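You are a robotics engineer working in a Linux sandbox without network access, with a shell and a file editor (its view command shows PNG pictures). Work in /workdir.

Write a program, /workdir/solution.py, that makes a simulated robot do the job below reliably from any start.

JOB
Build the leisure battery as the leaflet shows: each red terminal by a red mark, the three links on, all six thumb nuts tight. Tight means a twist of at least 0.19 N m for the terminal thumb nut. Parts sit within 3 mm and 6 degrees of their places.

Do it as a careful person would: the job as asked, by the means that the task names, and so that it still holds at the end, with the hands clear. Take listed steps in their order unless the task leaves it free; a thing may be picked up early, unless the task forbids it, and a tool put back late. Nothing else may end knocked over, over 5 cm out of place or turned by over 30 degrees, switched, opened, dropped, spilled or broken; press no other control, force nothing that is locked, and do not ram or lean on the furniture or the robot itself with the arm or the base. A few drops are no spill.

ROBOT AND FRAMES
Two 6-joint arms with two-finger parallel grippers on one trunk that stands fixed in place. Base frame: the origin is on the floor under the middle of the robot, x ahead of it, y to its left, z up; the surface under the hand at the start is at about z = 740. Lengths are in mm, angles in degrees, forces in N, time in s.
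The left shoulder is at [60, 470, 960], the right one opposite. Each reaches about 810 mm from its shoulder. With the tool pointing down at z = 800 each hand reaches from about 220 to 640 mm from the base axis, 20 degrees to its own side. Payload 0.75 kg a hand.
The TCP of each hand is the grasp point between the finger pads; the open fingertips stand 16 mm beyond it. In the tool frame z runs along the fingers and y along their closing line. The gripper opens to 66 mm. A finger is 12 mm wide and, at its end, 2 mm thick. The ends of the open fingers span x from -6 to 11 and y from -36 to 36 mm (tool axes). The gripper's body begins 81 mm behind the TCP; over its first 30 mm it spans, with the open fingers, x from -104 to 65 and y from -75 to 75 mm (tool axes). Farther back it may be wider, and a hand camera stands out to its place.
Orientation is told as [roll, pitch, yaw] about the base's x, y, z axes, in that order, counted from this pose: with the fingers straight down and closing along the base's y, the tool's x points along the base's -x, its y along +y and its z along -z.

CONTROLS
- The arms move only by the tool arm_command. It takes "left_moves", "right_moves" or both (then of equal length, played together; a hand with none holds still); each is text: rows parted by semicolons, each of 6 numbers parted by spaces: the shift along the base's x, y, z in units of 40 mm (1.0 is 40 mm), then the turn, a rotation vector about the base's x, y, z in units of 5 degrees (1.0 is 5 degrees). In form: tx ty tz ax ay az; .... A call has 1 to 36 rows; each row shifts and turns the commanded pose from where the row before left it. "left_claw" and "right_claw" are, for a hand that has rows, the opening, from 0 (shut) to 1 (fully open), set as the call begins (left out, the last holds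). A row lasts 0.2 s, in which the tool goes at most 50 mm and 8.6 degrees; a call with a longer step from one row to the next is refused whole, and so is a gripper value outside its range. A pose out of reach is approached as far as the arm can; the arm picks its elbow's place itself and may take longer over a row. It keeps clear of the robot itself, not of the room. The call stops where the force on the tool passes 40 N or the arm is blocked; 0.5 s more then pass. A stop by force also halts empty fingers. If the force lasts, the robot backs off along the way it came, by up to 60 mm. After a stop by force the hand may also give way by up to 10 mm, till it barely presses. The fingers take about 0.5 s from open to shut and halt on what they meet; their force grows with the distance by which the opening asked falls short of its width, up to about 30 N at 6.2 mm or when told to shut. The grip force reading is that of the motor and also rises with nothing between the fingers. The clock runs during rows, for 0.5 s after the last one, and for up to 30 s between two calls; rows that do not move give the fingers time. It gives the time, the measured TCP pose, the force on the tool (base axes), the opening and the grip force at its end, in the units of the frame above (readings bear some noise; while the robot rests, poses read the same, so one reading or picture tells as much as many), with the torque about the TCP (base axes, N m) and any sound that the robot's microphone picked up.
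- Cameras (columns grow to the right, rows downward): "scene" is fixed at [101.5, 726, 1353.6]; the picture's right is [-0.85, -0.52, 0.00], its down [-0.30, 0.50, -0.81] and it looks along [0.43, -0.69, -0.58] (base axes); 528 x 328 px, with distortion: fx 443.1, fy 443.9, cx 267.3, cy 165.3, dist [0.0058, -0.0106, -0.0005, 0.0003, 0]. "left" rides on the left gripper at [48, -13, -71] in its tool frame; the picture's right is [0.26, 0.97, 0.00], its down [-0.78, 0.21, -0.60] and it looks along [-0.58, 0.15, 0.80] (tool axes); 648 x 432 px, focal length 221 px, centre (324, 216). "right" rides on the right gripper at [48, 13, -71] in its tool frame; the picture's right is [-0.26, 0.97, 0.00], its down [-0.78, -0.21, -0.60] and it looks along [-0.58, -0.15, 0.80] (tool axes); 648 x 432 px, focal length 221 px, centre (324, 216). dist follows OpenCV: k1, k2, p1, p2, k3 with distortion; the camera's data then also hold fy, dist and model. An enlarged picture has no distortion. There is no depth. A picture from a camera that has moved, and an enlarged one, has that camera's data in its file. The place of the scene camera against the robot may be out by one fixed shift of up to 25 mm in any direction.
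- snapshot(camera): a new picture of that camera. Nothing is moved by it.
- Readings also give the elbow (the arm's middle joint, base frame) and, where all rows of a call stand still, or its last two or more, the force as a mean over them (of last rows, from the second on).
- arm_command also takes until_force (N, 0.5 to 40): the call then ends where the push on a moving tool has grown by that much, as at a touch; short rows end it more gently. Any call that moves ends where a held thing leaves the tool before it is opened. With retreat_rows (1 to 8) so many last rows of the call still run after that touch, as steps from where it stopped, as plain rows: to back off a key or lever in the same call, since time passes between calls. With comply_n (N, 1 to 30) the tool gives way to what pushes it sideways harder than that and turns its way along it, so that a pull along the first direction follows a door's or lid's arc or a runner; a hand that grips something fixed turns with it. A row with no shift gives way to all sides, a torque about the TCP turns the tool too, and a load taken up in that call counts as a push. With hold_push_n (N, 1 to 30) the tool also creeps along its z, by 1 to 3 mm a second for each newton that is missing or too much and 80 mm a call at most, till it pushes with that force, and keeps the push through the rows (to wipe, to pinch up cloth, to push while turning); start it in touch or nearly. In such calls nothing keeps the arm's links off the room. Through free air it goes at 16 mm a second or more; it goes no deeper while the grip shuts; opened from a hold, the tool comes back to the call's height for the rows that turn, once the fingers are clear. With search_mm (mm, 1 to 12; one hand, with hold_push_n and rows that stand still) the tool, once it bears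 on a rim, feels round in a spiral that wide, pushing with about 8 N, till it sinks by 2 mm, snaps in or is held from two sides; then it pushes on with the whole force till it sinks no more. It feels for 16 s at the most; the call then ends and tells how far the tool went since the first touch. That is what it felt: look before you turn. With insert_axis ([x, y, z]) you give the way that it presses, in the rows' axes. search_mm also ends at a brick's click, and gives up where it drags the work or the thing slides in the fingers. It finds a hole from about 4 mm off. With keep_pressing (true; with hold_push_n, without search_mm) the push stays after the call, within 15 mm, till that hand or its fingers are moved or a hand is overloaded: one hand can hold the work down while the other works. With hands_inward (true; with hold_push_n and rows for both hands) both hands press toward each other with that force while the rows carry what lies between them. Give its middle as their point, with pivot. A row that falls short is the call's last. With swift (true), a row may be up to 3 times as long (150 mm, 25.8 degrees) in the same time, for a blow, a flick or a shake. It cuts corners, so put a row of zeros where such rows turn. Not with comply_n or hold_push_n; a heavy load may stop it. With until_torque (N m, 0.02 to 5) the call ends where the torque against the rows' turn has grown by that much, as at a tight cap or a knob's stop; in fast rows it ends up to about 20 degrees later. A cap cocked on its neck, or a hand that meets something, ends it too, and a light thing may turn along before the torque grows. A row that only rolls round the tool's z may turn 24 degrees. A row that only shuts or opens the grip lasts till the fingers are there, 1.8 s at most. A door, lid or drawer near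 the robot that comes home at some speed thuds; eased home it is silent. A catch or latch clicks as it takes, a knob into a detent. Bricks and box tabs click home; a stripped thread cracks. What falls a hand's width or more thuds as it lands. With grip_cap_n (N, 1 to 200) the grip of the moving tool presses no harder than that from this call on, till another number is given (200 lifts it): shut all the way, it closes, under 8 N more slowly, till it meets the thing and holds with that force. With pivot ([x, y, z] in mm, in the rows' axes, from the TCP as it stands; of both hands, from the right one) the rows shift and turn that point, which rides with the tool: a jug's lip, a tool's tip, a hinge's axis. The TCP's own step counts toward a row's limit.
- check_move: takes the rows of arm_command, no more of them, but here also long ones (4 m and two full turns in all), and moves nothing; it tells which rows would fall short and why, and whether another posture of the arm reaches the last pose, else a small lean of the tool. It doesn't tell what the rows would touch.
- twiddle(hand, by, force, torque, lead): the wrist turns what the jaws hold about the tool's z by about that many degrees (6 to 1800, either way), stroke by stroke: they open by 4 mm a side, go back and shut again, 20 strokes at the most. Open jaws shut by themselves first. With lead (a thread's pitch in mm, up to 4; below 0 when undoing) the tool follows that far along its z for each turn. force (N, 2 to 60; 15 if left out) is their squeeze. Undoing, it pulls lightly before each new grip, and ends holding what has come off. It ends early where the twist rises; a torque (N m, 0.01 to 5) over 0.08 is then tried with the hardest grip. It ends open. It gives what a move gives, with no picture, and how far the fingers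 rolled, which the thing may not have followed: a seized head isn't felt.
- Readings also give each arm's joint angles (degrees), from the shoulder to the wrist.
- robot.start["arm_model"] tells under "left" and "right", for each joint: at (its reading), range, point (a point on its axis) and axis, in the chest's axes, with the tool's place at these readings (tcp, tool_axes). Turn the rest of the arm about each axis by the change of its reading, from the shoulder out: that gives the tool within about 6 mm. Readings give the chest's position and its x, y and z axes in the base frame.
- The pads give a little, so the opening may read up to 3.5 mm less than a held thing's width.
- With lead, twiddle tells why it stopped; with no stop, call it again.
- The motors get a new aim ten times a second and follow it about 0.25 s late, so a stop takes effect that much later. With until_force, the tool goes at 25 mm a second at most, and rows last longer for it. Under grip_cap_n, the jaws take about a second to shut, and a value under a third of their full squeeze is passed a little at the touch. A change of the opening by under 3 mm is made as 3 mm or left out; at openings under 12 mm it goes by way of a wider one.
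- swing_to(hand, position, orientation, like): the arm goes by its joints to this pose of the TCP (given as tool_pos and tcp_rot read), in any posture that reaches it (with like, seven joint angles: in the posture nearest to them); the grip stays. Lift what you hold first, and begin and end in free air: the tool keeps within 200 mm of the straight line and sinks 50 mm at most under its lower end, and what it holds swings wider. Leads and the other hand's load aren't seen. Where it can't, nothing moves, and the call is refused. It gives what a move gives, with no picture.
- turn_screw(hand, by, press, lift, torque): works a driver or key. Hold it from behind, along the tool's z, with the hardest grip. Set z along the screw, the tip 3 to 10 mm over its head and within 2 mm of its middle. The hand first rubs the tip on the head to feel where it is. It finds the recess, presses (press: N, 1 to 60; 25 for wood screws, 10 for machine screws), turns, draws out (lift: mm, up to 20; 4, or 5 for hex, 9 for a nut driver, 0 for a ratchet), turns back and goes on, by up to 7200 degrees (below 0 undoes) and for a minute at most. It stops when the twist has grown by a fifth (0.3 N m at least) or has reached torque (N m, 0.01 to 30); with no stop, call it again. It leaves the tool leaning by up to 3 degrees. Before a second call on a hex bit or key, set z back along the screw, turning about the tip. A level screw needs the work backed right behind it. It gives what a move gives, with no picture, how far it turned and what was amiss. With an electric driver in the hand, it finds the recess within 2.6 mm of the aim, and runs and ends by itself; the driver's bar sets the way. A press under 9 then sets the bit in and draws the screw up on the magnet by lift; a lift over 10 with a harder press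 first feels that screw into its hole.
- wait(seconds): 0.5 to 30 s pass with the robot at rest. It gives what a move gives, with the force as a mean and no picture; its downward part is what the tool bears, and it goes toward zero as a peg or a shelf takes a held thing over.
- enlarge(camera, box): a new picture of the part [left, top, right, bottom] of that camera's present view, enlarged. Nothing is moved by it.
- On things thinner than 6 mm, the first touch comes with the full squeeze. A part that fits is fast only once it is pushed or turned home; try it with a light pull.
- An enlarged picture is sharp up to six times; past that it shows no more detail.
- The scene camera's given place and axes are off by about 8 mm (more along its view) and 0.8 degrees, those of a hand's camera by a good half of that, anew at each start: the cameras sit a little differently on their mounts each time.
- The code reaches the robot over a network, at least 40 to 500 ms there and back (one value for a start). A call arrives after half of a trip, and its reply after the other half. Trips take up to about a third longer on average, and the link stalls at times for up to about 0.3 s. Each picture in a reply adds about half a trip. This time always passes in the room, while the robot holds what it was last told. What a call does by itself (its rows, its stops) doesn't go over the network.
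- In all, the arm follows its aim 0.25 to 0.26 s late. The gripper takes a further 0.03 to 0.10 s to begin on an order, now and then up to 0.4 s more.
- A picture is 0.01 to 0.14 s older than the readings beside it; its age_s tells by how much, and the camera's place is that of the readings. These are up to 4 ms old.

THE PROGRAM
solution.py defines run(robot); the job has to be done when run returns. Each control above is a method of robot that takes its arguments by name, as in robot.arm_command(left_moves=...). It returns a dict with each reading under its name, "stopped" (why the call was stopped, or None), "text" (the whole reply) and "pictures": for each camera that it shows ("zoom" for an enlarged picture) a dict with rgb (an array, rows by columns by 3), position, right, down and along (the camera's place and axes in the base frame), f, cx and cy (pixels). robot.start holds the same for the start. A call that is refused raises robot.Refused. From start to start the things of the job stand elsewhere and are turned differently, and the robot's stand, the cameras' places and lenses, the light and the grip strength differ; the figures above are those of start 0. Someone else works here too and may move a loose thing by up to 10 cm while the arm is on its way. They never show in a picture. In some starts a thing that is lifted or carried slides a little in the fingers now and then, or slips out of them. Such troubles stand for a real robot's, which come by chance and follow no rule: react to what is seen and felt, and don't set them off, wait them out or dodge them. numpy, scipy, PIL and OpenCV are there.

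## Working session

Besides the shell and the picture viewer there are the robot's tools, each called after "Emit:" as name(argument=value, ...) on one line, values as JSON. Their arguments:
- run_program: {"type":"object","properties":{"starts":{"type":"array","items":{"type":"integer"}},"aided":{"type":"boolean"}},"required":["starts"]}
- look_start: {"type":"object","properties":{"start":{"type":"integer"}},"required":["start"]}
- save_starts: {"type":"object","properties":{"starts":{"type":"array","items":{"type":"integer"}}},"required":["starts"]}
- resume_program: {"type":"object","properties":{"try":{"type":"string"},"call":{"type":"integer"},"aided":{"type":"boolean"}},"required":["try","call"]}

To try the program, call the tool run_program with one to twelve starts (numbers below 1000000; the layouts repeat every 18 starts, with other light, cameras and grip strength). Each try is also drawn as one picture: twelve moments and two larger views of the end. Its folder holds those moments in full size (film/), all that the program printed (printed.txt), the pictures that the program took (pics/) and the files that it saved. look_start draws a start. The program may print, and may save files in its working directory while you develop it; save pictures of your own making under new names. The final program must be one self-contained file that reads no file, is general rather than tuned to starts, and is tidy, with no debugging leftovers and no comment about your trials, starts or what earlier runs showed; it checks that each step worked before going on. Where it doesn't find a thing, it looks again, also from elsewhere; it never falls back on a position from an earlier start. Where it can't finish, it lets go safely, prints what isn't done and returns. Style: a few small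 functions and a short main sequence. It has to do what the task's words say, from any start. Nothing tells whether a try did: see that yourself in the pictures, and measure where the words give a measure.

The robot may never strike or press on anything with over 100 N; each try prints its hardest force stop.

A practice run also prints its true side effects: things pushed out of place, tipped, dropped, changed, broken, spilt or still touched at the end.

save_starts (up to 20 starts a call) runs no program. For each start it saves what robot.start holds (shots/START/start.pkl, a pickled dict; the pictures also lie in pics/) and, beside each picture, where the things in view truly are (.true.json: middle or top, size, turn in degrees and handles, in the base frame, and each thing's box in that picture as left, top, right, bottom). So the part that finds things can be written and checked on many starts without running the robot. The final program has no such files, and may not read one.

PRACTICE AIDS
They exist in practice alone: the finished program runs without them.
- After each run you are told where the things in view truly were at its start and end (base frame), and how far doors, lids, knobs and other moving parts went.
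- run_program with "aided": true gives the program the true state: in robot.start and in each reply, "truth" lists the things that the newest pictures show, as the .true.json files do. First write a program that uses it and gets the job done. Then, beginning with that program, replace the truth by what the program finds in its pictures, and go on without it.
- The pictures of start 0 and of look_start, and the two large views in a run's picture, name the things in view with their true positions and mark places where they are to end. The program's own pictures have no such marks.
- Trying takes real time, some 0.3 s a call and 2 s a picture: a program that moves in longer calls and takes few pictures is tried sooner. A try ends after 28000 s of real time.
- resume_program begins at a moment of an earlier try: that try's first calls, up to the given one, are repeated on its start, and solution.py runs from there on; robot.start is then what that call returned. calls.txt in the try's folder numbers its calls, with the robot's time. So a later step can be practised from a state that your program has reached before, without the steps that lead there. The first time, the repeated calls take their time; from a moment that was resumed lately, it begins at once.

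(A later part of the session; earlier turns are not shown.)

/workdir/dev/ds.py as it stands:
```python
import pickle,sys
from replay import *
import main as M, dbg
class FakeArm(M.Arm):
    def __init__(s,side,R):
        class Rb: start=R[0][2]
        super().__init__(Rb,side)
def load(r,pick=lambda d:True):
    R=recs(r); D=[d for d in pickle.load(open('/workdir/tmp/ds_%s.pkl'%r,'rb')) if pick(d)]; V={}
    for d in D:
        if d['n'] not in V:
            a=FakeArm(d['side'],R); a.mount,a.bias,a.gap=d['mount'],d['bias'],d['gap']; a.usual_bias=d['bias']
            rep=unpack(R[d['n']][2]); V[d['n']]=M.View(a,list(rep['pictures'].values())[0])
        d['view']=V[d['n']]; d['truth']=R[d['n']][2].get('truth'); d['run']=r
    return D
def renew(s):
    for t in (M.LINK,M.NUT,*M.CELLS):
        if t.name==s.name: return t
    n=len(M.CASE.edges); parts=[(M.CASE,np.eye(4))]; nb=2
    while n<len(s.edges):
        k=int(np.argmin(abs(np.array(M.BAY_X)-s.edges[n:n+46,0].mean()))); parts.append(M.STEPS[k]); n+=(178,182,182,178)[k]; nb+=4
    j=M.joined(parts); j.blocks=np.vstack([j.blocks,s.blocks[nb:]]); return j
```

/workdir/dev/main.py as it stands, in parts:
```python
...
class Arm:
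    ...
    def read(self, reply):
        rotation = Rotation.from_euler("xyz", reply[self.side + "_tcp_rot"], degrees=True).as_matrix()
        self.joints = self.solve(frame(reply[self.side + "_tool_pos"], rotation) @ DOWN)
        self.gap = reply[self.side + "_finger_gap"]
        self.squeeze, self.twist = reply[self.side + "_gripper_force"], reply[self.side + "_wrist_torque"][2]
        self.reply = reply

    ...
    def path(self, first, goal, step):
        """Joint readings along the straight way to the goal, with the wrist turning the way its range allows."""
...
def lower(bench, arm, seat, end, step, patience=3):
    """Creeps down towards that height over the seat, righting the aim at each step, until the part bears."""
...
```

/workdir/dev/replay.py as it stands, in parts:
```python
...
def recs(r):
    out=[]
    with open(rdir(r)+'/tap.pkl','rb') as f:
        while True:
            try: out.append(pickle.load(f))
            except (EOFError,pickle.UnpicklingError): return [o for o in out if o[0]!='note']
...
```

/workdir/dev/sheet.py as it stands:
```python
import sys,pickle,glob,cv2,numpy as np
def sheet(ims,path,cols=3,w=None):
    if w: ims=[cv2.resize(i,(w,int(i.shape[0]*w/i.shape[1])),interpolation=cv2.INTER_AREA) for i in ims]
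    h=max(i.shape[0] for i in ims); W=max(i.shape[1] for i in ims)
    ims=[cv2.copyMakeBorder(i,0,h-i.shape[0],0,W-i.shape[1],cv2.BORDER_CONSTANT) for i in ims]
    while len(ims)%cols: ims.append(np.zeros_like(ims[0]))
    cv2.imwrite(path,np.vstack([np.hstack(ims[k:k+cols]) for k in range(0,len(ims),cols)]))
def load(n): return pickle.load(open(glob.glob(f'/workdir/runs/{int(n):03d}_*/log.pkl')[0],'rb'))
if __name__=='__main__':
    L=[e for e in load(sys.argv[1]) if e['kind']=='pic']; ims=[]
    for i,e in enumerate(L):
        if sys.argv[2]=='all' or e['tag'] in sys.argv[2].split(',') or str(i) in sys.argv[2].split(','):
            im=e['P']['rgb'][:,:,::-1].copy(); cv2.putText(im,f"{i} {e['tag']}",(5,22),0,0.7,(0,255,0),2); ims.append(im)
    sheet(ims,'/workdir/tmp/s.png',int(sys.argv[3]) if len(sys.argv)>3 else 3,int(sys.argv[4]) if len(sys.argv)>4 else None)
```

```bash
cd /workdir; cat dev/dip.py; ls runs | tail -30; grep -h "dip" runs/029_start*/dbg.txt; python3 dev/dip.py 29_17 88 125
```

```text
"""dip.py RUN from to : the held cell's true low corner in the bay's frame"""
import sys; sys.path[:0]=['/workdir/dev']
from ds import *
from main import *
np.set_printoptions(precision=1,suppress=True,linewidth=200)
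R=recs(sys.argv[1]); a=FakeArm('left',R)
for n in range(int(sys.argv[2]),int(sys.argv[3])+1):
    name,k,r=R[n]
    if name!='arm_command': print(n,name); continue
    T=r['truth']; c=[t for t in T if t['name']=='cell case']
    if c: case=upright(*c[0]['centre'][:2],c[0]['yaw'])
    a.read(r); p=a.pose; cell=min([t for t in T if t['name'].endswith(' cell')],key=lambda t:np.linalg.norm(np.array(t['centre'])-p[:3,3]))
    rows=np.array([[float(v) for v in x.split()] for x in k['left_moves'].split(';')]).sum(0)
    Q=case[:3,:3].T
    print(n,'cmd',Q@rows[:3]*40,Q@rows[3:]*5,'tcp',apply(inv(case),p[:3,3]),'tilt',np.degrees(-Q@p[:3,2])[:2],'cell',apply(inv(case),cell['centre']),cell['tilt'],cell['yaw']-c[0]['yaw'] if c else '','F',Q@r['left_contact_force'],'case',c[0]['centre'] if c else '')
011_start7
012_start5
013_start5
014_start5
015_start5
016_start5
017_start5
018_start5
019_start5
020_start5
021_start5
022_start5
023_start5
024_start5
025_start5
026_start5
027_start0
027_start1
027_start11
027_start12
027_start15
027_start3
028_start11
029_start11
029_start14
029_start17
029_start2
029_start4
029_start5
029_start7
85 dip 0 -10.94
153 dip 0 -16.33
181 dip 0 -17.95
208 dip 0 -6.73
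217 dip 1 -8.00
227 dip 2 -8.40
241 dip 3 -11.25
270 dip 0 -20.43
47 dip 0 -1.76
59 dip 1 -2.06
70 dip 2 -14.86
100 dip 0 -2.06
111 dip 1 -1.58
121 dip 2 -1.88
131 dip 3 -1.94
141 dip 4 -2.11
152 dip 5 -1.88
209 dip 0 -4.93
220 dip 1 -1.79
231 dip 2 -1.58
242 dip 3 -2.17
253 dip 4 -1.90
263 dip 5 -1.68
359 dip 0 -3.94
368 dip 1 -1.78
379 dip 2 -1.67
390 dip 3 -1.59
400 dip 4 -1.56
411 dip 5 -1.55
468 dip 0 -4.19
479 dip 1 -1.80
489 dip 2 -1.83
499 dip 3 -1.33
509 dip 4 -2.30
520 dip 5 -1.81
103 dip 0 -16.83
132 dip 0 -18.06
163 dip 0 -17.28
277 dip 0 -19.21
108 dip 0 -18.39
138 dip 0 -18.40
166 dip 0 -19.60
194 dip 0 -19.98
88 cmd [0. 0. 0.] [0. 0. 0.] tcp [  10.6 -134.2   97.7] tilt [ 0.4 -2.8] cell [   9.6 -135.    49. ] 0 326.0 F [ 1.1 -0.5  2.3] case [344.0, 159.0, 764.0]
89 cmd [-11.4   9.   41.9] [ 2.3  3.  -0.1] tcp [   5.8 -130.7  124.4] tilt [ 1.2 -3.6] cell [   3.8 -131.6   75. ] 1 326.0 F [-0.7  1.  -9.3] case [344.0, 159.0, 764.0]
90 cmd [-17.5 138.8  98. ] [  -7.1   11.6 -146.7] tcp [-16.1   8.1 226.2] tilt [ 1.9 -4.2] cell [-19.8   3.4 177. ] 2 180.0 F [ 3.5 -5.2 -6.9] case [344.0, 159.0, 764.0]
91 cmd [ -3.7  -0.5 -67.1] [-1.2 -2.2  1. ] tcp [-21.   10.4 162.3] tilt [ 0.4 -3.4] cell [-23.7   5.7 113. ] 1 180.0 F [ 0.1 -0.9 -4. ] case [344.0, 159.0, 764.0]
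92 enlarge
93 cmd [-5.9 -0.2 -6. ] [-4.6  6.4  0.5] tcp [-26.3   9.5 156.6] tilt [6.3 0.8] cell [-35.    1.4 109. ] 7 180.0 F [-0.   1.4 -3.9] case [344.0, 159.0, 764.0]
94 cmd [-5.6  1.8  4.3] [ 0.2  0.7 -0.2] tcp [-27.9   8.1 155.8] tilt [6.8 1.3] cell [-37.1  -0.4 108. ] 7 180.0 F [ 1.5 -3.7 -5.4] case [344.0, 159.0, 764.0]
95 enlarge
96 cmd [-4.5  0.9 -5.9] [ 0.2 -0.6 -0.2] tcp [-31.7   9.6 151.8] tilt [6.5 1.3] cell [-41.    1.9 104. ] 7 180.0 F [ 3.9 -4.2 -5.8] case [344.0, 159.0, 764.0]
97 cmd [ 3.3 -5.2 -7.1] [-0.8 -0.8  0.3] tcp [-31.5   8.7 149.7] tilt [5.9 1.2] cell [-40.    0.8 102. ] 7 180.0 F [ 0.   0.5 -4.1] case [344.0, 159.0, 764.0]
98 cmd [ 0.6  0.9 -9.9] [-0.5  0.7 -0.5] tcp [-33.3   7.9 142.1] tilt [6.6 1.7] cell [-42.1  -0.1  94. ] 7 180.0 F [ 0.4 -0.8  0.9] case [344.0, 159.0, 764.0]
99 cmd [ 8.6  7.7 -4.5] [ 0.6 -0.7  0.1] tcp [-31.9   9.6 140.7] tilt [6.7 1.7] cell [-41.    1.9  93. ] 7 180.0 F [ 0.9 -3.7  7.7] case [344.0, 159.0, 764.0]
100 cmd [-12.1  -0.3  -9. ] [ 3.8 -4.3 -0.6] tcp [-41.5   7.3 140.9] tilt [ 2.7 -2.4] cell [-46.    1.2  93. ] 2 179.0 F [  8.8 -13.7  21.4] case [344.0, 159.0, 764.0]
101 cmd [ 9.7 -0.3 32.3] [ 0.1 -0.3 -0.8] tcp [-24.2  11.2 142.9] tilt [-0.1 -1.2] cell [-26.7   4.9  95. ] 1 179.0 F [-0.1  0.9 -9.4] case [344.0, 159.0, 764.0]
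102 cmd [-14.1  -8.3  16.7] [0.3 2.  2. ] tcp [-36.4   3.6 155.3] tilt [ 1.5 -1.1] cell [-41.3  -3.1 107. ] 2 181.0 F [-0.5  1.  -9.5] case [344.0, 159.0, 764.0]
103 enlarge
104 cmd [11.4  6.  -2.8] [-3.5  3.5 -0.5] tcp [-28.4  12.7 157.2] tilt [5.5 1.7] cell [-36.8   3.6 110. ] 7 180.0 F [-5.   5.9 -7.2] case [344.0, 159.0, 764.0]
105 cmd [-2.7 -5.9 -3.5] [-0.6 -0.1 -0.2] tcp [-30.6   7.7 155. ] tilt [5.7 2.3] cell [-39.3  -2.3 108. ] 8 180.0 F [-4.1  4.  -7.2] case [344.0, 159.0, 764.0]
106 enlarge
107 cmd [ -0.1   2.1 -19.9] [-0.6 -1.4 -0.1] tcp [-31.   10.3 148.2] tilt [5.4 1.9] cell [-40.    0.8 101. ] 7 180.0 F [-0.  -0.3 -3.6] case [344.0, 159.0, 764.0]
108 cmd [-1.7 -1.7 13.8] [ 0.5  0.9 -0.2] tcp [-31.6   6.9 148.1] tilt [5.1 2.5] cell [-39.3  -3.3 101. ] 7 179.0 F [-2.2  3.7 -6.9] case [344.0, 159.0, 764.0]
109 cmd [  0.8   3.2 -20.6] [-0.3 -0.1  0.4] tcp [-33.5  11.3 141.3] tilt [5.9 1.6] cell [-41.9   2.9  94. ] 7 180.0 F [0.5 0.8 0. ] case [344.0, 159.0, 764.0]
110 cmd [ 9.9  3.6 -4.1] [-0.6 -1.1 -0.2] tcp [-33.    9.9 140. ] tilt [5.9 2. ] cell [-42.    1.9  93. ] 7 180.0 F [-2.4 -1.5  4. ] case [344.0, 159.0, 764.0]
111 cmd [-12.    1.4  -8.4] [ 4.  -4.1 -0.9] tcp [-42.2   7.9 141.3] tilt [ 2.1 -2. ] cell [-46.    1.2  93. ] 2 180.0 F [  7.  -11.4  17.4] case [344.0, 159.0, 764.0]
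112 cmd [10.2 -0.4 31.7] [-0.  -0.6 -0.6] tcp [-22.3  10.4 144. ] tilt [-1.1 -0.2] cell [-24.8   3.7  96. ] 1 179.0 F [-0.   1.2 -9.1] case [344.0, 159.0, 764.0]
113 cmd [-16.3  -6.9  15.8] [0.7 2.2 1.9] tcp [-37.2   4.7 158.6] tilt [ 1.  -0.8] cell [-41.2  -2.1 111. ] 2 181.0 F [-1.3  1.4 -9.2] case [344.0, 159.0, 764.0]
114 enlarge
115 cmd [12.2  5.4 -7.7] [-3.3  4.  -0.5] tcp [-28.3  11.3 155.5] tilt [5.3 2.2] cell [-36.9   2.6 108. ] 7 180.0 F [-3.5  4.9 -7.3] case [344.0, 159.0, 764.0]
116 cmd [-1.7 -4.1  0.2] [-0.6 -0.2  0.3] tcp [-29.    9.3 155.4] tilt [5.3 2.5] cell [-38.1  -0.3 109. ] 7 180.0 F [-3.7  5.1 -8.3] case [344.0, 159.0, 764.0]
117 enlarge
118 cmd [ -3.8   1.4 -18.8] [-0.7 -1.  -0.2] tcp [-32.    8.6 148.6] tilt [5.1 2.5] cell [-40.2  -1.2 102. ] 7 180.0 F [ 1.7 -2.  -4.9] case [344.0, 159.0, 764.0]
119 cmd [  1.5   0.6 -10.1] [-0.2  0.1  0.1] tcp [-33.4  10.7 141.3] tilt [5.3 2.3] cell [-42.    1.9  94. ] 7 180.0 F [ 1.1 -1.3  0. ] case [344.0, 159.0, 764.0]
120 cmd [ 8.4  5.9 -3.7] [-0.1 -0.2 -0.3] tcp [-32.1  12.  140.7] tilt [5.8 2.6] cell [-40.9   2.9  94. ] 7 180.0 F [-1.2 -3.2  7.9] case [344.0, 159.0, 764.0]
121 cmd [-10.6  -1.4  -9.8] [ 3.9 -4.8 -0.6] tcp [-42.    8.5 141.1] tilt [ 1.8 -1.6] cell [-46.    1.2  94. ] 2 180.0 F [  5.6 -11.9  19.5] case [345.0, 159.0, 764.0]
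122 cmd [10.7 -0.3 32.4] [-0.1 -0.5 -1. ] tcp [-20.9  11.  142.9] tilt [-1.5  0.4] cell [-22.8   3.6  95. ] 1 179.0 F [-0.5  1.4 -9.3] case [345.0, 159.0, 764.0]
123 cmd [-16.6  -7.2  16.9] [0.9 2.4 2.2] tcp [-35.    6.  157.2] tilt [ 0.7 -0.2] cell [-39.2  -1.3 109. ] 1 181.0 F [-1.5  2.9 -9. ] case [345.0, 159.0, 764.0]
124 enlarge
125 cmd [10.8  4.4 -6.6] [-3.3  3.9 -0.6] tcp [-28.5  11.2 154.4] tilt [4.9 2.2] cell [-37.    1.6 107. ] 6 180.0 F [-4.6  6.6 -7.4] case [345.0, 159.0, 764.0]
```

```bash
cd /workdir; grep -h "snug\|RESULT tight" runs/029_start*/dbg.txt; cat dev/ov.py | head -40; cat dev/mk.py
```

```text
455 snug [] 20.50
510 snug [19. 29. 24. 27. 20. 19. 18.  7.] 23.90
510 RESULT tight 6.07
603 snug [29. 25. 30. 23. 26. 12. 13. 11.] 23.90
603 RESULT tight 5.98
707 snug [18. 24. 23. 32. 26. 26.  9. 11.] 23.60
707 RESULT tight 6.01
800 snug [16. 30. 37.] 23.80
800 RESULT tight 6.02
953 snug [19. 23. 24. 29. 28. 29. 13. 16.] 23.60
953 RESULT tight 5.99
1047 snug [16. 23. 24. 36. 25. 20. 25. 14.] 24.10
1047 RESULT tight 5.97
538 snug [16. 32. 30.] 23.80
538 RESULT tight 5.99
642 snug [22. 27. 34. 28. 24. 18. 17. 16.] 24.20
642 RESULT tight 6.02
718 snug [] 21.80
774 snug [27. 27. 22. 22. 19. 17. 12.  1.] 23.80
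774 RESULT tight 6.04
863 snug [25. 30. 28. 27. 18. 14. 15. 10.] 24.20
863 RESULT tight 5.98
963 snug [23. 32. 25. 26. 17. 15.  7.  6.] 23.80
963 RESULT tight 5.97
1058 snug [19. 26. 31. 27. 26. 20. 13.  9.] 24.20
1058 RESULT tight 6.02
422 snug [ 8. 28. 37. 38.] 23.80
422 RESULT tight 6.02
510 snug [13. 34. 39.] 23.40
510 RESULT tight 6.03
600 snug [17. 28. 39. 43.] 23.80
600 RESULT tight 6.00
687 snug [21. 34. 37.] 23.40
687 RESULT tight 5.97
780 snug [14. 33. 41.] 23.40
780 RESULT tight 6.00
870 snug [22. 28. 30. 35.] 23.40
870 RESULT tight 6.04
"""ov.py RUN[_start] from to [cols] [width] [pattern]"""
import sys,glob,cv2,os
from sheet import sheet
a=sys.argv; r=a[1].split('_'); d=glob.glob('/workdir/runs/%03d_start%s'%(int(r[0]),r[1] if len(r)>1 else '*'))[0] if a[1]!='re' else '/workdir/tmp/re'
F=[f for f in sorted(glob.glob(d+'/ov/*.jpg')) if int(a[2])<=int(os.path.basename(f)[:4])<=int(a[3]) and (len(a)<7 or any(p in f for p in a[6].split(',')))]
sheet([cv2.imread(f) for f in F[:20]],'/workdir/tmp/s.png',int(a[4]) if len(a)>4 else 3,int(a[5]) if len(a)>5 else None); print(len(F))
import glob,sys
src="".join(open(f).read() for f in sorted(glob.glob('/workdir/src/[a-z]_*.py')))
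open('/workdir/dev/main.py','w').write(src.replace("TABLE = 740.0","from dbg import DBG, TAP\nTABLE = 740.0",1))
open('/workdir/dev/final.py','w').write("".join(l for l in src.splitlines(True) if not l.rstrip().endswith('#DBG')))
```

```bash
cd /workdir; cat dev/replay.py | head -40; cat > dev/snug.py <<'E'
import sys; sys.path[:0]=['/workdir/dev']
from ds import *
from main import *
np.set_printoptions(precision=2,suppress=True,linewidth=200)
R=recs(sys.argv[1]); a=FakeArm('left',R)
for n in range(int(sys.argv[2]),int(sys.argv[3])+1):
    name,k,r=R[n]
    if name!='arm_command': print(n,name); continue
    a.read(r); p=a.pose
    T=[t for t in r.get('truth',[]) if 'nut' in t['name']]
    nut=min(T,key=lambda t:np.linalg.norm(np.array(t['centre'])-p[:3,3])) if T else None
    print(n,'roll %.1f'%a.joints[5],'gap',a.gap,'sq',a.squeeze,'T',r['left_wrist_torque'],'F',r['left_contact_force'],p[:3,3],nut and (nut['centre'],nut['yaw']),(r['stopped'] or '')[:50],[l for l in r['text'].split('\n') if 'sound' in l.lower() or 'heard' in l.lower()])
E
python3 dev/snug.py 29_14 498 512; python3 dev/snug.py 29_14 592 604;  python3 dev/snug.py 29_2 762 776
```

```text
"""offline replay of a tap.pkl: replay.py RUN[_start] -> runs solution.run on the recorded replies"""
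import sys,glob,pickle,os,numpy as np
sys.path[:0]=['/workdir/dev','/workdir']
from tap import unpack
class End(BaseException): pass
class Refused(Exception): pass
def rdir(r):
    r=str(r).split('_'); return glob.glob('/workdir/runs/%03d_start%s'%(int(r[0]),r[1] if len(r)>1 else '*'))[0]
def recs(r):
    out=[]
    with open(rdir(r)+'/tap.pkl','rb') as f:
        while True:
            try: out.append(pickle.load(f))
            except (EOFError,pickle.UnpicklingError): return [o for o in out if o[0]!='note']
class Replay:
    Refused=Refused
    def __init__(s,r,until=None):
        s.R=recs(r); s.start=unpack(s.R[0][2]); s.n=0; s.until=until or len(s.R)-1; s.last=s.start
    def note(s,**k): pass
    def __getattr__(s,name):
        def f(**k):
            if s.n>=s.until or s.R[s.n+1][0]!=name: raise End(s.n,name)
            s.n+=1; s.last=unpack(s.R[s.n][2]); return s.last
        return f
def setup(r,until=None,d='/workdir/tmp/re'):
    import dbg,shutil
    shutil.rmtree(d,ignore_errors=True); os.makedirs(d); dbg.STATE.update(dir=d,f=None)
    robot=dbg.STATE['tap']=Replay(r,until); return robot
498 roll -165.0 gap 36.5 sq 0.0 T [-0.15, -0.05, 0.05] F [-2.8, 3.1, -1.1] [293.1 146.3 890.3] ([294.0, 143.0, 845.0], -81.0)  []
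499 enlarge
500 roll -164.2 gap 36.5 sq 0.0 T [0.09, 0.11, -0.05] F [0.9, -0.9, 2.0] [292.9 149.8 869.9] ([294.0, 143.0, 845.0], -81.0)  []
501 roll -164.1 gap 36.5 sq 0.0 T [0.14, 0.05, -0.04] F [1.6, -2.3, -0.6] [292.7 148.1 868.4] ([294.0, 143.0, 845.0], -81.0)  []
502 roll -74.1 gap 23.9 sq 21.8 T [0.04, 0.08, -0.06] F [0.5, -2.1, -0.2] [291.6 146.9 869. ] ([293.0, 143.0, 845.0], -170.0) stopped in row 13 (left hand): the torque grew by  []
503 roll -73.3 gap 23.8 sq 22.0 T [0.21, 0.05, 0.19] F [1.8, -2.3, 0.5] [291.9 147.1 869. ] ([293.0, 143.0, 845.0], -171.0)  []
504 roll -70.6 gap 23.8 sq 21.8 T [0.2, 0.16, 0.29] F [1.3, -1.1, 0.3] [293.2 147.1 868.9] ([294.0, 143.0, 845.0], -172.0)  []
505 roll -67.3 gap 23.9 sq 22.2 T [0.1, 0.04, 0.24] F [1.8, -2.0, -0.3] [293.7 147.1 868.9] ([294.0, 143.0, 845.0], -172.0)  []
506 roll -64.7 gap 24.1 sq 22.1 T [0.14, 0.17, 0.27] F [2.5, -3.1, 0.5] [294.3 147.  869.1] ([294.0, 143.0, 845.0], -172.0)  []
507 roll -61.4 gap 24.1 sq 21.7 T [0.06, 0.16, 0.2] F [1.9, -3.1, -0.2] [294.2 147.  869.1] ([294.0, 143.0, 845.0], -173.0)  []
508 roll -58.1 gap 24.1 sq 22.5 T [0.02, -0.1, 0.19] F [1.2, -1.8, -0.4] [293.9 146.8 869.1] ([294.0, 143.0, 845.0], -173.0)  []
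509 roll -54.8 gap 24.1 sq 21.7 T [0.07, 0.12, 0.18] F [0.4, -2.1, 0.3] [293.9 146.7 869.1] ([294.0, 143.0, 845.0], -173.0)  []
510 roll -51.6 gap 23.9 sq 22.3 T [-0.03, -0.09, 0.07] F [-0.1, -0.3, 0.5] [293.6 146.6 868.7] ([294.0, 142.0, 845.0], -173.0)  []
511 roll -51.0 gap 40.1 sq 0.0 T [-0.12, -0.07, 0.03] F [-0.8, 1.1, -0.4] [293.2 147.1 868.6] ([294.0, 142.0, 845.0], -173.0)  []
512 roll -51.1 gap 40.1 sq 0.0 T [-0.16, -0.07, 0.03] F [1.0, 0.0, -3.5] [292.2 147.4 899. ] ([294.0, 142.0, 845.0], -173.0)  []
592 roll -164.2 gap 36.7 sq 0.1 T [0.08, 0.12, -0.01] F [-0.2, -0.2, 2.3] [337.6 152.7 873.1] ([340.0, 145.0, 845.0], -136.0)  []
593 roll -163.7 gap 36.7 sq 0.1 T [0.14, 0.06, -0.02] F [0.5, -0.3, 2.0] [336.9 149.7 868.6] ([340.0, 145.0, 845.0], -136.0)  []
594 roll -163.9 gap 36.7 sq 0.1 T [-0.06, -0.01, 0.03] F [-3.4, 3.0, 0.5] [338.9 150.3 868. ] ([340.0, 145.0, 845.0], -136.0)  []
595 roll 20.6 gap 23.8 sq 21.5 T [0.09, 0.06, -0.05] F [1.8, -0.5, 0.3] [339.4 148.1 867.8] ([340.0, 145.0, 845.0], 39.0) stopped in row 22 (left hand): the torque grew by  []
596 roll 21.2 gap 23.8 sq 21.9 T [-0.07, -0.19, 0.29] F [-1.0, 2.1, -0.8] [339.4 148.2 867.8] ([340.0, 145.0, 845.0], 39.0)  []
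597 roll 24.1 gap 23.8 sq 21.7 T [0.13, 0.13, 0.25] F [0.4, -0.8, 3.4] [339.6 148.  867.8] ([340.0, 145.0, 845.0], 39.0)  []
598 roll 27.1 gap 23.9 sq 21.8 T [-0.11, -0.06, 0.3] F [-1.7, 1.1, -0.7] [339.5 147.9 867.8] ([340.0, 145.0, 845.0], 38.0)  []
599 roll 30.6 gap 24.1 sq 22.4 T [-0.11, -0.15, 0.23] F [-1.9, 1.1, 0.3] [339.3 148.  867.9] ([340.0, 145.0, 845.0], 38.0)  []
600 roll 33.3 gap 24.1 sq 22.1 T [-0.15, 0.02, 0.26] F [-0.7, 0.8, -1.2] [339.3 148.1 867.9] ([340.0, 145.0, 845.0], 38.0)  []
601 roll 37.1 gap 24.1 sq 22.0 T [0.11, 0.06, 0.12] F [0.6, -1.0, 3.0] [339.3 147.8 867.9] ([340.0, 145.0, 845.0], 38.0)  []
602 roll 40.1 gap 24.1 sq 22.1 T [-0.1, -0.08, 0.13] F [-1.0, 1.9, -1.7] [339.1 148.2 867.9] ([340.0, 145.0, 845.0], 38.0)  []
603 roll 43.7 gap 23.9 sq 22.1 T [-0.02, -0.11, 0.11] F [-1.1, 1.3, -1.6] [339.1 148.  868. ] ([340.0, 145.0, 845.0], 38.0)  []
604 roll 44.2 gap 39.9 sq 0.0 T [-0.02, -0.07, -0.02] F [-2.9, 1.2, -1.2] [339.1 147.9 868. ] ([340.0, 145.0, 845.0], 38.0)  []
762 roll -164.6 gap 36.7 sq 0.1 T [0.04, 0.11, 0.0] F [2.0, -1.4, -1.1] [403.2 260.3 891. ] ([406.0, 264.0, 845.0], 148.0)  []
763 enlarge
764 roll -164.2 gap 36.7 sq 0.0 T [0.03, 0.08, 0.03] F [0.7, -1.1, 2.2] [403.4 265.6 872. ] ([406.0, 264.0, 845.0], 148.0)  []
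765 roll -164.6 gap 36.7 sq 0.0 T [0.02, 0.14, -0.01] F [0.7, -0.1, 1.3] [402.6 262.5 866.5] ([406.0, 264.0, 845.0], 148.0)  []
766 roll -44.8 gap 23.8 sq 27.5 T [0.16, 0.08, -0.04] F [-1.3, 0.8, 0.7] [405.7 263.1 866.1] ([406.0, 264.0, 845.0], 30.0) stopped in row 16 (left hand): the torque grew by  []
767 roll -43.9 gap 23.8 sq 27.3 T [0.19, 0.11, 0.27] F [-0.8, -0.4, 1.5] [405.9 263.2 866. ] ([406.0, 264.0, 845.0], 30.0)  []
768 roll -41.3 gap 23.8 sq 28.1 T [0.02, 0.11, 0.27] F [0.9, -1.4, 0.0] [406.2 263.2 866. ] ([406.0, 264.0, 845.0], 29.0)  []
769 roll -37.9 gap 24.2 sq 27.8 T [0.03, 0.12, 0.22] F [2.1, -1.8, 0.6] [406.7 263.3 866.2] ([406.0, 264.0, 845.0], 29.0)  []
770 roll -34.7 gap 24.2 sq 28.2 T [-0.1, -0.11, 0.22] F [-3.1, -0.4, -2.4] [406.2 263.2 866.3] ([406.0, 264.0, 845.0], 29.0)  []
771 roll -31.2 gap 24.2 sq 28.2 T [0.01, 0.14, 0.19] F [0.8, -1.4, -0.2] [406.6 263.1 866.3] ([406.0, 264.0, 845.0], 29.0)  []
772 roll -27.8 gap 24.2 sq 28.0 T [-0.12, -0.07, 0.17] F [-2.1, 0.4, 0.0] [406.6 263.1 866.3] ([406.0, 264.0, 845.0], 29.0)  []
773 roll -24.7 gap 23.8 sq 28.3 T [-0.06, -0.05, 0.12] F [-0.8, 0.0, 0.3] [406.7 263.1 866.3] ([406.0, 264.0, 845.0], 29.0)  []
774 roll -21.2 gap 23.8 sq 28.6 T [-0.07, -0.09, 0.01] F [-2.3, 0.9, -0.5] [406.7 263.  866.3] ([407.0, 264.0, 845.0], 29.0)  []
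775 roll -20.9 gap 39.8 sq 0.2 T [-0.06, -0.04, 0.08] F [-1.7, 1.2, 0.9] [407.  263.5 866.3] ([407.0, 264.0, 845.0], 29.0)  []
776 roll -21.0 gap 39.8 sq 0.0 T [-0.05, -0.08, 0.03] F [-0.2, -0.4, -2.9] [407.5 262.7 901.4] ([407.0, 264.0, 845.0], 29.0)  []
```

```bash
cd /workdir; ls runs/029_start14 runs/029_start14/film | head -40; cat runs/029_start14/printed.txt; tail -5 runs/029_start14/calls.txt | cut -c1-400; python3 dev/snug.py 29_5 414 424; python3 dev/snug.py 29_5 593 602
```

```text
runs/029_start14:
calls.txt
dbg.txt
film
film.png
ov
pics
printed.txt
solution.py
tap.pkl

runs/029_start14/film:
00_0s.png
01_58s.png
02_108s.png
03_194s.png
04_311s.png
05_483s.png
06_671s.png
07_926s.png
08_1147s.png
09_1412s.png
10_1654s.png
11_2006s.png
Looking again: the case is not where it was
Looking again: the fingers missed the nut
The battery is built.
1050 1997.5 s enlarge
1051 1999.6 s arm_command
1052 2001.1 s arm_command
1053 2004.6 s arm_command
1054 2005.9 s arm_command
414 roll -163.8 gap 37.4 sq 0.0 T [0.0, 0.15, 0.04] F [-1.0, 0.4, 1.8] [480.3 345.4 867. ] ([485.0, 344.0, 845.0], -72.0)  []
415 roll -163.9 gap 37.4 sq 0.0 T [0.02, 0.11, -0.03] F [-2.1, 0.3, 1.0] [482.8 344.6 864.2] ([485.0, 344.0, 845.0], -72.0)  []
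416 roll -163.8 gap 37.4 sq 0.1 T [0.06, 0.14, -0.04] F [5.1, -0.8, -2.0] [485.3 344.1 869.2] ([485.0, 344.0, 845.0], -72.0)  []
417 roll -163.9 gap 37.4 sq 0.1 T [0.01, -0.13, -0.05] F [-0.4, -0.4, 1.2] [483.2 341.6 867.2] ([485.0, 344.0, 845.0], -72.0)  []
418 roll 35.5 gap 23.8 sq 33.0 T [0.03, 0.08, -0.27] F [2.5, -1.0, -3.1] [484.8 342.4 866.5] ([484.0, 345.0, 845.0], 88.0) stopped in row 23 (left hand): the torque grew by  []
419 roll 36.1 gap 23.4 sq 32.9 T [0.2, -0.28, 0.08] F [-0.8, -0.8, -1.0] [484.8 342.7 866.5] ([484.0, 345.0, 845.0], 87.0)  []
420 roll 37.7 gap 23.4 sq 32.8 T [0.14, 0.09, 0.28] F [2.1, -0.5, -0.5] [484.8 342.1 866.5] ([484.0, 344.0, 845.0], 87.0)  []
421 roll 40.3 gap 23.8 sq 32.8 T [0.14, 0.1, 0.37] F [3.7, -1.3, 0.5] [484.8 341.9 866.5] ([484.0, 344.0, 845.0], 86.0)  []
422 roll 43.5 gap 23.8 sq 33.0 T [0.13, 0.01, 0.38] F [1.0, -1.6, -0.1] [484.7 341.9 866.5] ([484.0, 344.0, 845.0], 84.0)  []
423 roll 45.9 gap 39.6 sq 0.2 T [-0.04, -0.09, 0.03] F [-1.7, 0.2, -0.6] [484.6 342.8 866.5] ([484.0, 344.0, 845.0], 84.0)  []
424 roll 45.9 gap 39.6 sq 0.0 T [-0.05, -0.13, 0.02] F [0.2, -0.3, -2.6] [489.1 342.  901.9] ([484.0, 344.0, 845.0], 84.0)  []
593 enlarge
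594 roll -164.4 gap 37.4 sq 0.1 T [0.06, 0.13, 0.0] F [1.0, 0.4, 2.2] [436.  287.4 872.4] ([440.0, 287.0, 845.0], 9.0)  []
595 roll -164.5 gap 37.4 sq 0.1 T [-0.04, -0.11, 0.0] F [-2.2, 1.0, -0.1] [437.6 285.7 865.5] ([440.0, 287.0, 845.0], 9.0)  []
596 roll 29.6 gap 23.8 sq 32.6 T [0.05, 0.08, -0.3] F [1.6, -0.1, 1.0] [439.2 284.1 865. ] ([440.0, 287.0, 845.0], 172.0) stopped in row 23 (left hand): the torque grew by  []
597 roll 29.5 gap 23.4 sq 33.1 T [0.1, -0.19, 0.17] F [-2.4, 0.8, -1.0] [439.2 284.1 865. ] ([440.0, 287.0, 845.0], 172.0)  []
598 roll 31.8 gap 23.4 sq 33.0 T [0.02, -0.19, 0.28] F [-2.7, 1.0, 0.2] [439.3 284.1 865. ] ([440.0, 287.0, 845.0], 172.0)  []
599 roll 33.9 gap 23.4 sq 32.9 T [0.08, 0.16, 0.39] F [1.9, -1.9, 1.2] [439.4 283.8 865. ] ([440.0, 287.0, 845.0], 171.0)  []
600 roll 36.8 gap 23.8 sq 33.2 T [0.1, 0.16, 0.43] F [1.6, -1.9, 2.3] [439.4 283.6 865. ] ([440.0, 287.0, 845.0], 170.0)  []
601 roll 39.6 gap 39.6 sq 0.1 T [0.06, 0.14, 0.03] F [2.6, -1.1, 0.6] [439.8 283.7 864.9] ([440.0, 287.0, 845.0], 170.0)  []
602 roll 39.4 gap 39.6 sq 0.2 T [-0.06, -0.15, 0.03] F [0.3, -0.7, -2.8] [441.  283.2 900.2] ([440.0, 287.0, 845.0], 170.0)  []
```

```bash
cd /workdir; python3 - <<'E'
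import sys; sys.path[:0]=['/workdir/dev']
from replay import *
R=recs('29_14')
for n in (502,503,504):
    print(R[n][2]['text'][:1500]); print('----')
print([t for t in R[504][2]['truth'] if 'nut' in t['name']][:2])
E
```

```text
t: 922.9
left_tool_pos: [291.6, 146.9, 869.0]
left_tcp_rot: [-1.3, 5.9, 26.6]
left_contact_force: [0.5, -2.1, -0.2]
left_wrist_torque: [0.04, 0.08, -0.06]
left_finger_gap: 23.9
left_gripper_force: 21.8
left_joint angles: [51.3, 17.0, 0.0, 105.7, 7.2, 57.5, 74.0]
left_elbow: [150.0, 357.0, 1229.9]
right_tool_pos: [293.2, -425.7, 1071.2]
right_tcp_rot: [-2.0, 0.4, -2.7]
right_contact_force: [-1.0, 0.5, -0.4]
right_wrist_torque: [0.0, -0.01, -0.01]
right_finger_gap: 44.3
right_gripper_force: 0.1
right_joint angles: [12.3, -22.4, 0.0, 110.3, -1.9, 93.0, 14.9]
right_elbow: [1.8, -483.2, 1260.1]
left joints allow a turn about the tool's z of: [250.0, -100.0]
chest position: [-0.0, -0.1, 960.1]
chest axes: [[1.0, 0.0, 0.0], [0.0, 1.0, 0.0001], [0.0, -0.0001, 1.0]]
stops so far: 2, the hardest at 43 N
stopped in row 13 (left hand): the torque grew by the amount asked; the commanded pose is now the measured one
----
t: 924.2
left_tool_pos: [291.9, 147.1, 869.0]
left_tcp_rot: [-1.4, 5.9, 25.8]
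left_contact_force: [1.8, -2.3, 0.5]
left_wrist_torque: [0.21, 0.05, 0.19]
left_finger_gap: 23.8
left_gripper_force: 22.0
left_joint angles: [51.2, 17.0, 0.0, 105.7, 7.3, 57.5, 73.2]
left_elbow: [151.0, 356.9, 1229.9]
right_tool_pos: [293.2, -425.7, 1071.2]
right_tcp_rot: [-2.0, 0.4, -2.7]
right_contact_force: [-0.1, 0.3, -0.4]
right_wrist_torque: [0.01, 0.01, -0.04]
right_finger_gap: 44.3
right_gripper_force: 0.1
right_joint angles: [12.3, -22.4, 0.0, 110.3, -1.9, 93.0, 14.9]
right_elbow: [1.8, -483.2, 1260.1]
left joints allow a turn about the tool's z of: [240.0, -100.0]
chest position: [-0.0, -0.0, 960.1]
chest axes: [[1.0, 0.0, -0.0001], [0.0, 1.0, 0.0001], [0.0001, -0.0001, 1.0]]
stops so far: 2, the hardest at 43 N
----
t: 925.5
left_tool_pos: [293.2, 147.1, 868.9]
left_tcp_rot: [-1.9, 5.9, 23.4]
left_contact_force: [1.3, -1.1, 0.3]
left_wrist_torque: [0.2, 0.16, 0.29]
left_finger_gap: 23.8
left_gripper_force: 21.8
left_joint angles: [51.1, 17.0, 0.0, 105.7, 7.4, 57.3, 70.5]
left_elbow: [150.9, 358.1, 1229.8]
right_tool_pos: [293.2, -425.7, 1071.2]
right_tcp_rot: [-2.0, 0.4, -2.7]
right_contact_force: [-0.1, 0.1, 0.4]
right_wrist_torque: [0.01, 0.0, 0.01]
right_finger_gap: 44.3
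right_gripper_force: 0.0
right_joint angles: [12.3, -22.4, 0.0, 110.3, -1.9, 93.0, 14.9]
right_elbow: [1.8, -483.2, 1260.1]
left joints allow a turn about the tool's z of: [240.0, -100.0]
chest position: [-0.0, -0.0, 960.1]
chest axes: [[1.0, 0.0, -0.0001], [0.0, 1.0, 0.0], [0.0001, 0.0, 1.0]]
stops so far: 2, the hardest at 43 N
----
[{'name': 'terminal thumb nut', 'centre': [357.0, -139.0, 751.0], 'size': [25.0, 25.0, 22.0], 'yaw': 21.0, 'tilt': 0, 'foot_top_z': [740.0, 762.0]}, {'name': 'terminal thumb nut', 'centre': [294.0, 143.0, 845.0], 'size': [25.0, 25.0, 22.0], 'yaw': -172.0, 'tilt': 0, 'foot_top_z': [834.0, 856.0]}]
```

```bash
cd /workdir; cat dev/dbg.py dev/tap.py dev/stub.py; cat dev/tsurvey2.py; ls runs/029_start17/ov/*.pkl runs/029_start14/ov/*.pkl; grep -v reach runs/029_start17/dbg.txt | head -60 | cut -c1-220
```

```text
import numpy as np, cv2, os
np.set_printoptions(precision=1, suppress=True, linewidth=200)
STATE=dict(tap=None,n=0,f=None,dir='.',pics=True)
def fmt(a): return '%.2f'%a if isinstance(a,(float,np.floating)) else str(a)
def TAP(robot):
    from tap import Tap
    if STATE['tap'] is None: STATE['tap']=Tap(robot)
    return STATE['tap']
def draw_map(B,extra=None):
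    from main import CORNER,GRID
    h,o=B.terrain(); im=np.zeros((*h.shape,3),np.uint8); im[:]=np.clip(h,0,255)[...,None]*np.array([.3,.3,.8])+40
    im[B.bare]=(150,190,210); im[B.usable]=(170,235,200); im[o>=0]=(200,100,0)
    if extra is not None: im[extra]=im[extra]//2+np.array([100,0,100],np.uint8)
    im=np.ascontiguousarray(im); c=(np.array([60,470])-CORNER)/GRID; cv2.circle(im,(int(c[1]),int(c[0])),int(515/GRID),(0,0,0),1)
    return cv2.resize(im[::-1,::-1],None,fx=2,fy=2,interpolation=cv2.INTER_NEAREST)
def dump(B,path):
    import pickle
    pickle.dump(dict(arms=[{k:v for k,v in a.__dict__.items() if k in('mount','usual_bias','bias','slack','hold','weight')} for a in B.arms],things=[(t.shape.name,t.pose,t.home,t.seat) for t in B.things],bare=B.bare,usable=B.usable,surveys=B.surveys),open(path,'wb'))
def DBG(*a,view=None,items=(),others=(),bench=None,save=None):
    if STATE['tap'] is None: return
    if STATE['f'] is None: STATE['f']=open(STATE['dir']+'/dbg.txt','w'); os.makedirs(STATE['dir']+'/ov',exist_ok=True)
    n=STATE['tap'].n; s='%d '%n+' '.join(map(fmt,a)); STATE['f'].write(s+'\n'); STATE['f'].flush()
    if bench is not None: cv2.imwrite(STATE['dir']+'/ov/%04d_map.jpg'%n,draw_map(bench))
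    if (save or bench) is not None: dump(save or bench,STATE['dir']+'/ov/%04d_state.pkl'%n)
    if view is not None and STATE['pics']:
        cv2.imwrite(STATE['dir']+'/ov/%04d_%s.jpg'%(n,a[0].split()[0]),paint(view,items,others=others,text=s[:64]))
def paint(v,items=(),k=1,others=(),mask=False,text=None):
    from main import seek_edges,apply
    im=np.clip(v.rgb[:,:,::-1]*255,0,255).astype(np.uint8)
    if mask: im[v.clear==0]=im[v.clear==0]//2+np.array([60,0,60],np.uint8)
    im=cv2.resize(im,None,fx=k,fy=k,interpolation=cv2.INTER_CUBIC)
    for shape,pose,*lab in items:
        e=shape.edges[v.visible(shape,pose,list(others)+[(i[0],i[1]) for i in items if i[1] is not pose])]
        if not len(e): continue
        _,_,off,st=seek_edges(v,e,pose,1.8); U=v.pixels(apply(pose,e[:,:3]))
        for u,o,s in zip(U,off,st):
            cv2.circle(im,tuple(np.round(((u+0.5)*k-0.5)*4).astype(int).tolist()),6,(0,255,0) if abs(o)<1.8 and s>0.03 else (255,0,255),-1,cv2.LINE_AA,2)
        if lab: cv2.putText(im,lab[0],tuple((U.mean(0)*k+10).astype(int).tolist()),0,0.5,(255,0,0),1)
    if text: cv2.putText(im,text,(4,18),0,0.55,(0,0,0),3); cv2.putText(im,text,(4,18),0,0.55,(0,255,255),1)
    return im
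"""records every call, for offline replay"""
import pickle, numpy as np, cv2, time, glob, copy
def pack(r):
    r=dict(r)
    if r.get('pictures'):
        r['pictures']={k:{**P,'rgb':cv2.imencode('.png',np.asarray(P['rgb']),[cv2.IMWRITE_PNG_COMPRESSION,1])[1]} for k,P in r['pictures'].items()}
    return r
def unpack(r):
    r=dict(r)
    if r.get('pictures'):
        r['pictures']={k:{**P,'rgb':cv2.imdecode(P['rgb'],cv2.IMREAD_COLOR)} for k,P in r['pictures'].items()}
    return r
class Tap:
    def __init__(s,robot):
        s.robot=robot; s.start=robot.start; s.Refused=robot.Refused; s.f=open('tap.pkl','wb'); s.n=0; s.put('start',{},robot.start); s.last=robot.start
    def put(s,name,k,r): pickle.dump((name,k,pack(r)),s.f); s.f.flush()
    def note(s,**k): s.put('note',k,{})
    def __getattr__(s,name):
        def f(**k):
            r=getattr(s.robot,name)(**k); s.n+=1; s.put(name,k,r); s.last=r; return r
        return f
def rundir(n): return glob.glob(f'/workdir/runs/{int(n):03d}_*')[0]
def records(n):
    out=[]
    with open(rundir(n)+'/tap.pkl','rb') as f:
        while True:
            try: out.append(pickle.load(f))
            except (EOFError,pickle.UnpicklingError): return out
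import sys; sys.path[:0]=['/workdir/dev']
from main import *
"""re-runs the surveys of recorded full runs with the present code"""
from ds import *
import re,time,cv2
from main import *
from sheet import sheet
np.set_printoptions(precision=1,suppress=True,linewidth=200)
NAMES={'cell case':CASE,'minus end cell':MINUS_CELL,'link cell':LINK_CELL,'plus end cell':PLUS_CELL,'copper cell link':LINK,'terminal thumb nut':NUT}
BYNAME={s.name:s for s in NAMES.values()}
def surveys(r):
    R=recs(r); out=[]; cur=[]
    for n,(name,k,rep) in enumerate(R):
        if name=='snapshot' and R[n+1][0]=='enlarge':
            if cur and n-cur[-1]>12: out.append(cur); cur=[]
            cur.append(n)
    return R,out+[cur]
def load_state(B,path):
    S=pickle.load(open(path,'rb'))
    for a,d in zip(B.arms,S['arms']): a.__dict__.update(d)
    B.things=[]
    for name,pose,home,seat in S['things']:
        t=Thing(BYNAME[name],pose); t.home,t.seat=home,seat; B.things.append(t)
    B.case=B.things[0]; B.bare,B.usable,B.surveys=S['bare'],S['usable'],S['surveys']
def test(r,R,ns,ims):
    class Rb: start=R[0][2]
    B=Bench(Rb); st=[f for f in sorted(glob.glob(rdir(r)+'/ov/*state.pkl')) if int(f[-14:-10])<ns[0]]
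    if st: load_state(B,st[-1])
    rounds=[]
    for n in ns:
        side=R[n][1]['camera']
        if rounds and rounds[-1][0]==side: rounds[-1][1].append(n)
        else: rounds.append((side,[n]))
    B.park=lambda *a:None; used=[0]
    def look_round(arm,lookouts):
        if not rounds: return []
        side,nn=rounds.pop(0); arm.gap=66; used[0]+=1
        W=[View(arm,unpack(R[n][2])['pictures'][side]) for n in nn]; Z=[View(arm,unpack(R[n+1][2])['pictures']['zoom']) for n in nn]
        if arm.mount is arm.told_mount: calibrate(arm,W)
        for v in W+Z: v.refresh()
        return W+Z
    B.look_round=look_round; T={}
    for n in ns:
        for t in R[n][2].get('truth',[]):
            if t['name'] in NAMES: T[(t['name'],tuple(np.round(np.array(t['centre'][:2])/5)))]=t
    t0=time.time(); ident=B.identify
    def identify(groups):
        print('   case:',[('%.2f'%s.share,s.count) for g in groups if g[0].shape.kind=='case' for s in g]); return ident(groups)
    B.identify=identify
    try: B.survey()
    except Trouble as e: print(r,ns[0],'TROUBLE',e); return
    out=[]
    for t in T.values():
        sh=NAMES[t['name']]; p=upright(*t['centre'][:2],t['yaw'])
        c=sorted([x for x in B.things if x.shape is sh and apart(x.pose,p)<25],key=lambda x:apart(x.pose,p))
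        if not c: out.append('MISS %s %s'%(sh.name,t['centre'])); continue
        e=apart(c[0].pose,p); y=(yaw_of(inv(p)@c[0].pose)+sh.turns/2)%sh.turns-sh.turns/2
        if e>9 or abs(y)>4: out.append('%s %.0f/%.0f'%(sh.name,e,y))
    print(r,ns[0],'seated',len(B.seated()),'rounds',used[0]//2,len(B.things),len(T),'%.0fs'%(time.time()-t0),out,flush=True)
    im=dbg.draw_map(B); cv2.putText(im,'%s %d'%(r,ns[0]),(5,20),0,0.7,(255,255,255),2); ims.append(im)
if __name__=='__main__':
    ims=[]
    for r in sys.argv[1:]:
        r,*which=r.split(':'); R,S=surveys(r)
        for k,ns in enumerate(S):
            if not which or str(k) in which: test(r,R,ns,ims)
    sheet(ims,'/workdir/tmp/s%d.png'%(len(sys.argv)%2),3,640)
runs/029_start14/ov/0066_state.pkl
runs/029_start14/ov/0131_state.pkl
runs/029_start14/ov/0164_state.pkl
runs/029_start14/ov/0191_state.pkl
runs/029_start14/ov/0251_state.pkl
runs/029_start14/ov/0279_state.pkl
runs/029_start14/ov/0327_state.pkl
runs/029_start14/ov/0355_state.pkl
runs/029_start14/ov/0404_state.pkl
runs/029_start14/ov/0513_state.pkl
runs/029_start14/ov/0606_state.pkl
runs/029_start14/ov/0710_state.pkl
runs/029_start14/ov/0803_state.pkl
runs/029_start14/ov/0865_state.pkl
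runs/029_start14/ov/0956_state.pkl
runs/029_start14/ov/1050_state.pkl
runs/029_start17/ov/0028_state.pkl
runs/029_start17/ov/0080_state.pkl
runs/029_start17/ov/0192_state.pkl
runs/029_start17/ov/0341_state.pkl
runs/029_start17/ov/0451_state.pkl
28 survey 1 16 case 341 162 -175; link cell 483 307 -36; nut 413 -35 -1; link cell 320 296 151; plus cell 516 469 1; minus cell 382 472 -137; nut 328 -52 -5; nut 512 -120 -1; nut 424 -189 -1; link 449 41 106; nut 349 -12
28 fetch minus cell 3.86 [382.1 472.4]
31 locate minus cell 0.93 138 [0.7 0.7 0.1] [-0.4  0.3]
33 locate minus cell 0.92 115 [ 0.4  0.  -0.3] [-0.3 -0. ]
36 grasp minus cell 15.60 26.20 [ 0.5  0.3 -0.2]
40 compare 0.95 77 0.99 100 err [13.3  5.5 58. ] [0.1 0.3 0.2] case [-0.6  5.4  1.2] hold [  1.1   0.6 100.9]
42 compare 0.94 78 1.00 102 err [ 1.3 -1.3 52. ] [-2.6  4.9  0.5] case [0.  0.2 0.1] hold [  1.1   0.6 100.9]
47 dip 0 -1.76
51 compare 0.95 76 0.96 116 err [ 1.6  0.6 55.9] [ 0.4  0.8 -0.4] case [ 0.2 -0.2  0.1] hold [  0.5   1.5 100.6]
54 compare 0.95 76 1.00 96 err [ 1.1 -3.2 54.7] [-3.2  4.9 -0.1] case [-0.2  0.2 -0. ] hold [  0.5   1.5 100.6]
59 dip 1 -2.06
62 compare 0.95 76 1.00 101 err [ 3.4 -1.9 54.3] [-0.2  0.3  0.5] case [ 0.1 -0.3  0.3] hold [  0.4   1.5 100.5]
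65 compare 0.95 76 1.00 94 err [ 0.8 -3.5 54.7] [-3.2  5.1  0.2] case [ 0.1  0.2 -0.3] hold [  0.5   1.5 100.5]
70 dip 2 -14.86
71 lower [ 0.8  0.6 14.7] [-1.2  1.4 -4.7]
72 lower [0.4 0.5 9.4] [-1.8  0.8 -4.8]
73 lower [-0.6  0.1  5.5] [-0.2 -0.4 -4.3]
74 lower [ 0.7  0.8 -0.2] [-0.7  1.4 -0.1]
75 lower [ 0.1  1.4 -0.6] [-3.1  2.6  9.7]
76 lower [-2.5  1.7 -0.7] [-4.8  4.  18.1]
77 compare 0.95 78 1.00 60 err [-0.   1.1  0.2] [ 0.1 -1.1 -0.1] case [ 0.3 -0.4 -0.1] hold [  1.   -1.1 100.2]
77 RESULT cell 2
80 compare 0.92 119 0.95 74 err [0.7 1.  0.1] [ 0.2 -0.2  0. ] case [-0.7  0.2  0.3] hold [ -1.8  -1.5 129.8]
80 DONE 12 118.70
80 fetch link cell 5.23 [319.5 295.7]
83 locate link cell 0.99 148 [-1.8  0.5 -0.5] [0.2 0.7]
86 locate link cell 1.00 135 [-0.2 -0.   0.2] [-0. -0.]
88 grasp link cell 15.60 26.40 [-0.3 -0.3  3. ]
92 compare 0.91 97 0.93 201 err [-19.7  -6.7  57.4] [-1.5  1.5 -0.1] case [2.8 4.3 0. ] hold [ 0.8 -1.7 97.6]
95 compare 0.88 102 0.95 155 err [-0.3  2.8 52.7] [ 2.8 -5.6  0.5] case [-0.7  0.7 -0.1] hold [ 0.6 -2.  97.7]
100 dip 0 -2.06
103 compare 0.90 105 0.91 151 err [-1.   2.8 51.2] [-0.2 -0.8  0.8] case [ 0.8 -0.3  0.6] hold [ 0.1 -0.6 97. ]
106 compare 0.92 108 0.95 144 err [ 1.5  4.6 52.3] [ 3.2 -5.3  0.3] case [-0.2  0.3 -0.1] hold [ 0.  -0.4 97.1]
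111 dip 1 -1.58
114 compare 0.92 110 0.93 154 err [-0.7  1.6 54.2] [-0.3 -0.3  0.7] case [ 0.6 -0.4  0.2] hold [-0.5 -0.1 97.1]
117 compare 0.93 110 0.94 144 err [ 0.3  3.1 52.3] [ 3.  -5.2  0.1] case [-0.3  0.3 -0.2] hold [-0.5  0.2 97.1]
121 dip 2 -1.88
124 compare 0.92 111 0.93 156 err [-1.8  1.  52.9] [-0.3 -0.5  0.8] case [ 0.2 -0.2  0. ] hold [-1.   0.3 97.1]
127 compare 0.93 110 0.93 142 err [ 0.4  3.5 55.6] [ 3.3 -4.8  0.4] case [-0.3  0.1  0.1] hold [-0.8 -0.2 97.1]
131 dip 3 -1.94
134 compare 0.94 108 0.90 150 err [-2.7  2.5 52.4] [-0.1  0.1  1. ] case [ 0.4 -0.2  0.3] hold [-1.2 -0.  97.1]
137 compare 0.95 111 0.97 129 err [ 0.7  5.3 52.4] [ 3.2 -5.1  0.3] case [-0.2  0.3 -0.3] hold [-1.5 -0.2 97.2]
141 dip 4 -2.11
145 compare 0.91 110 0.92 177 err [-4.8 -2.7 56.5] [-1.1  0.1  0.1] case [ 0.2 -0.4  0. ] hold [-1.7 -0.2 97.1]
148 compare 0.94 109 0.96 135 err [-0.2  3.8 51.9] [ 3.4 -4.8  0.3] case [-0.4  0.4 -0. ] hold [-1.5 -0.2 97.2]
152 dip 5 -1.88
154 TROUBLE 12 the link cell does not go into its bay
158 put 0.97 110 [1.2 0.  0.2] 1.47
192 survey 2 16 case 341 162 -175; link cell 484 306 -36; link cell 315 299 150; nut 414 -36 0; nut 328 -52 0; nut 512 -120 -0; plus cell 516 469 0; nut 349 -120 0; nut 424 -188 0; link 449 41 106; nut 223 -65 -0; link 2
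192 fetch link cell 5.18 [314.9 299.5]
195 locate link cell 0.99 148 [-1.3 -1.2  0.1] [0.1 0.8]
197 locate link cell 1.00 131 [-0.1 -0.2  0.3] [-0.1  0. ]
199 grasp link cell 15.60 25.70 [-1.1  0.   0.6]
203 compare 0.93 99 0.95 210 err [-21.4  -9.5  58.3] [-1.4  1.5  0.3] case [3.1 7.1 0.6] hold [  1.5  -1.3 100.1]
205 compare 0.94 101 0.96 160 err [-1.7  2.1 52.5] [ 2.7 -4.9  0.5] case [-0.   0.3 -0.2] hold [  1.3  -1.5 100.1]
209 dip 0 -4.93
212 compare 0.94 106 0.85 175 err [-1.9  3.5 57.7] [-0.  -0.3 -0.1] case [0.3 0.  0.4] hold [ 3.2 -0.6 97. ]
215 compare 0.93 108 0.94 144 err [-0.8  4.7 50.9] [ 3.  -4.5  0.3] case [-0.4  0.1 -0.2] hold [ 3.1 -0.6 97. ]
220 dip 1 -1.79
224 compare 0.94 110 0.93 178 err [-1.7 -2.3 55.3] [-1.1 -0.6  0.2] case [ 0.3 -0.3  0. ] hold [ 2.3 -0.4 97.1]
```

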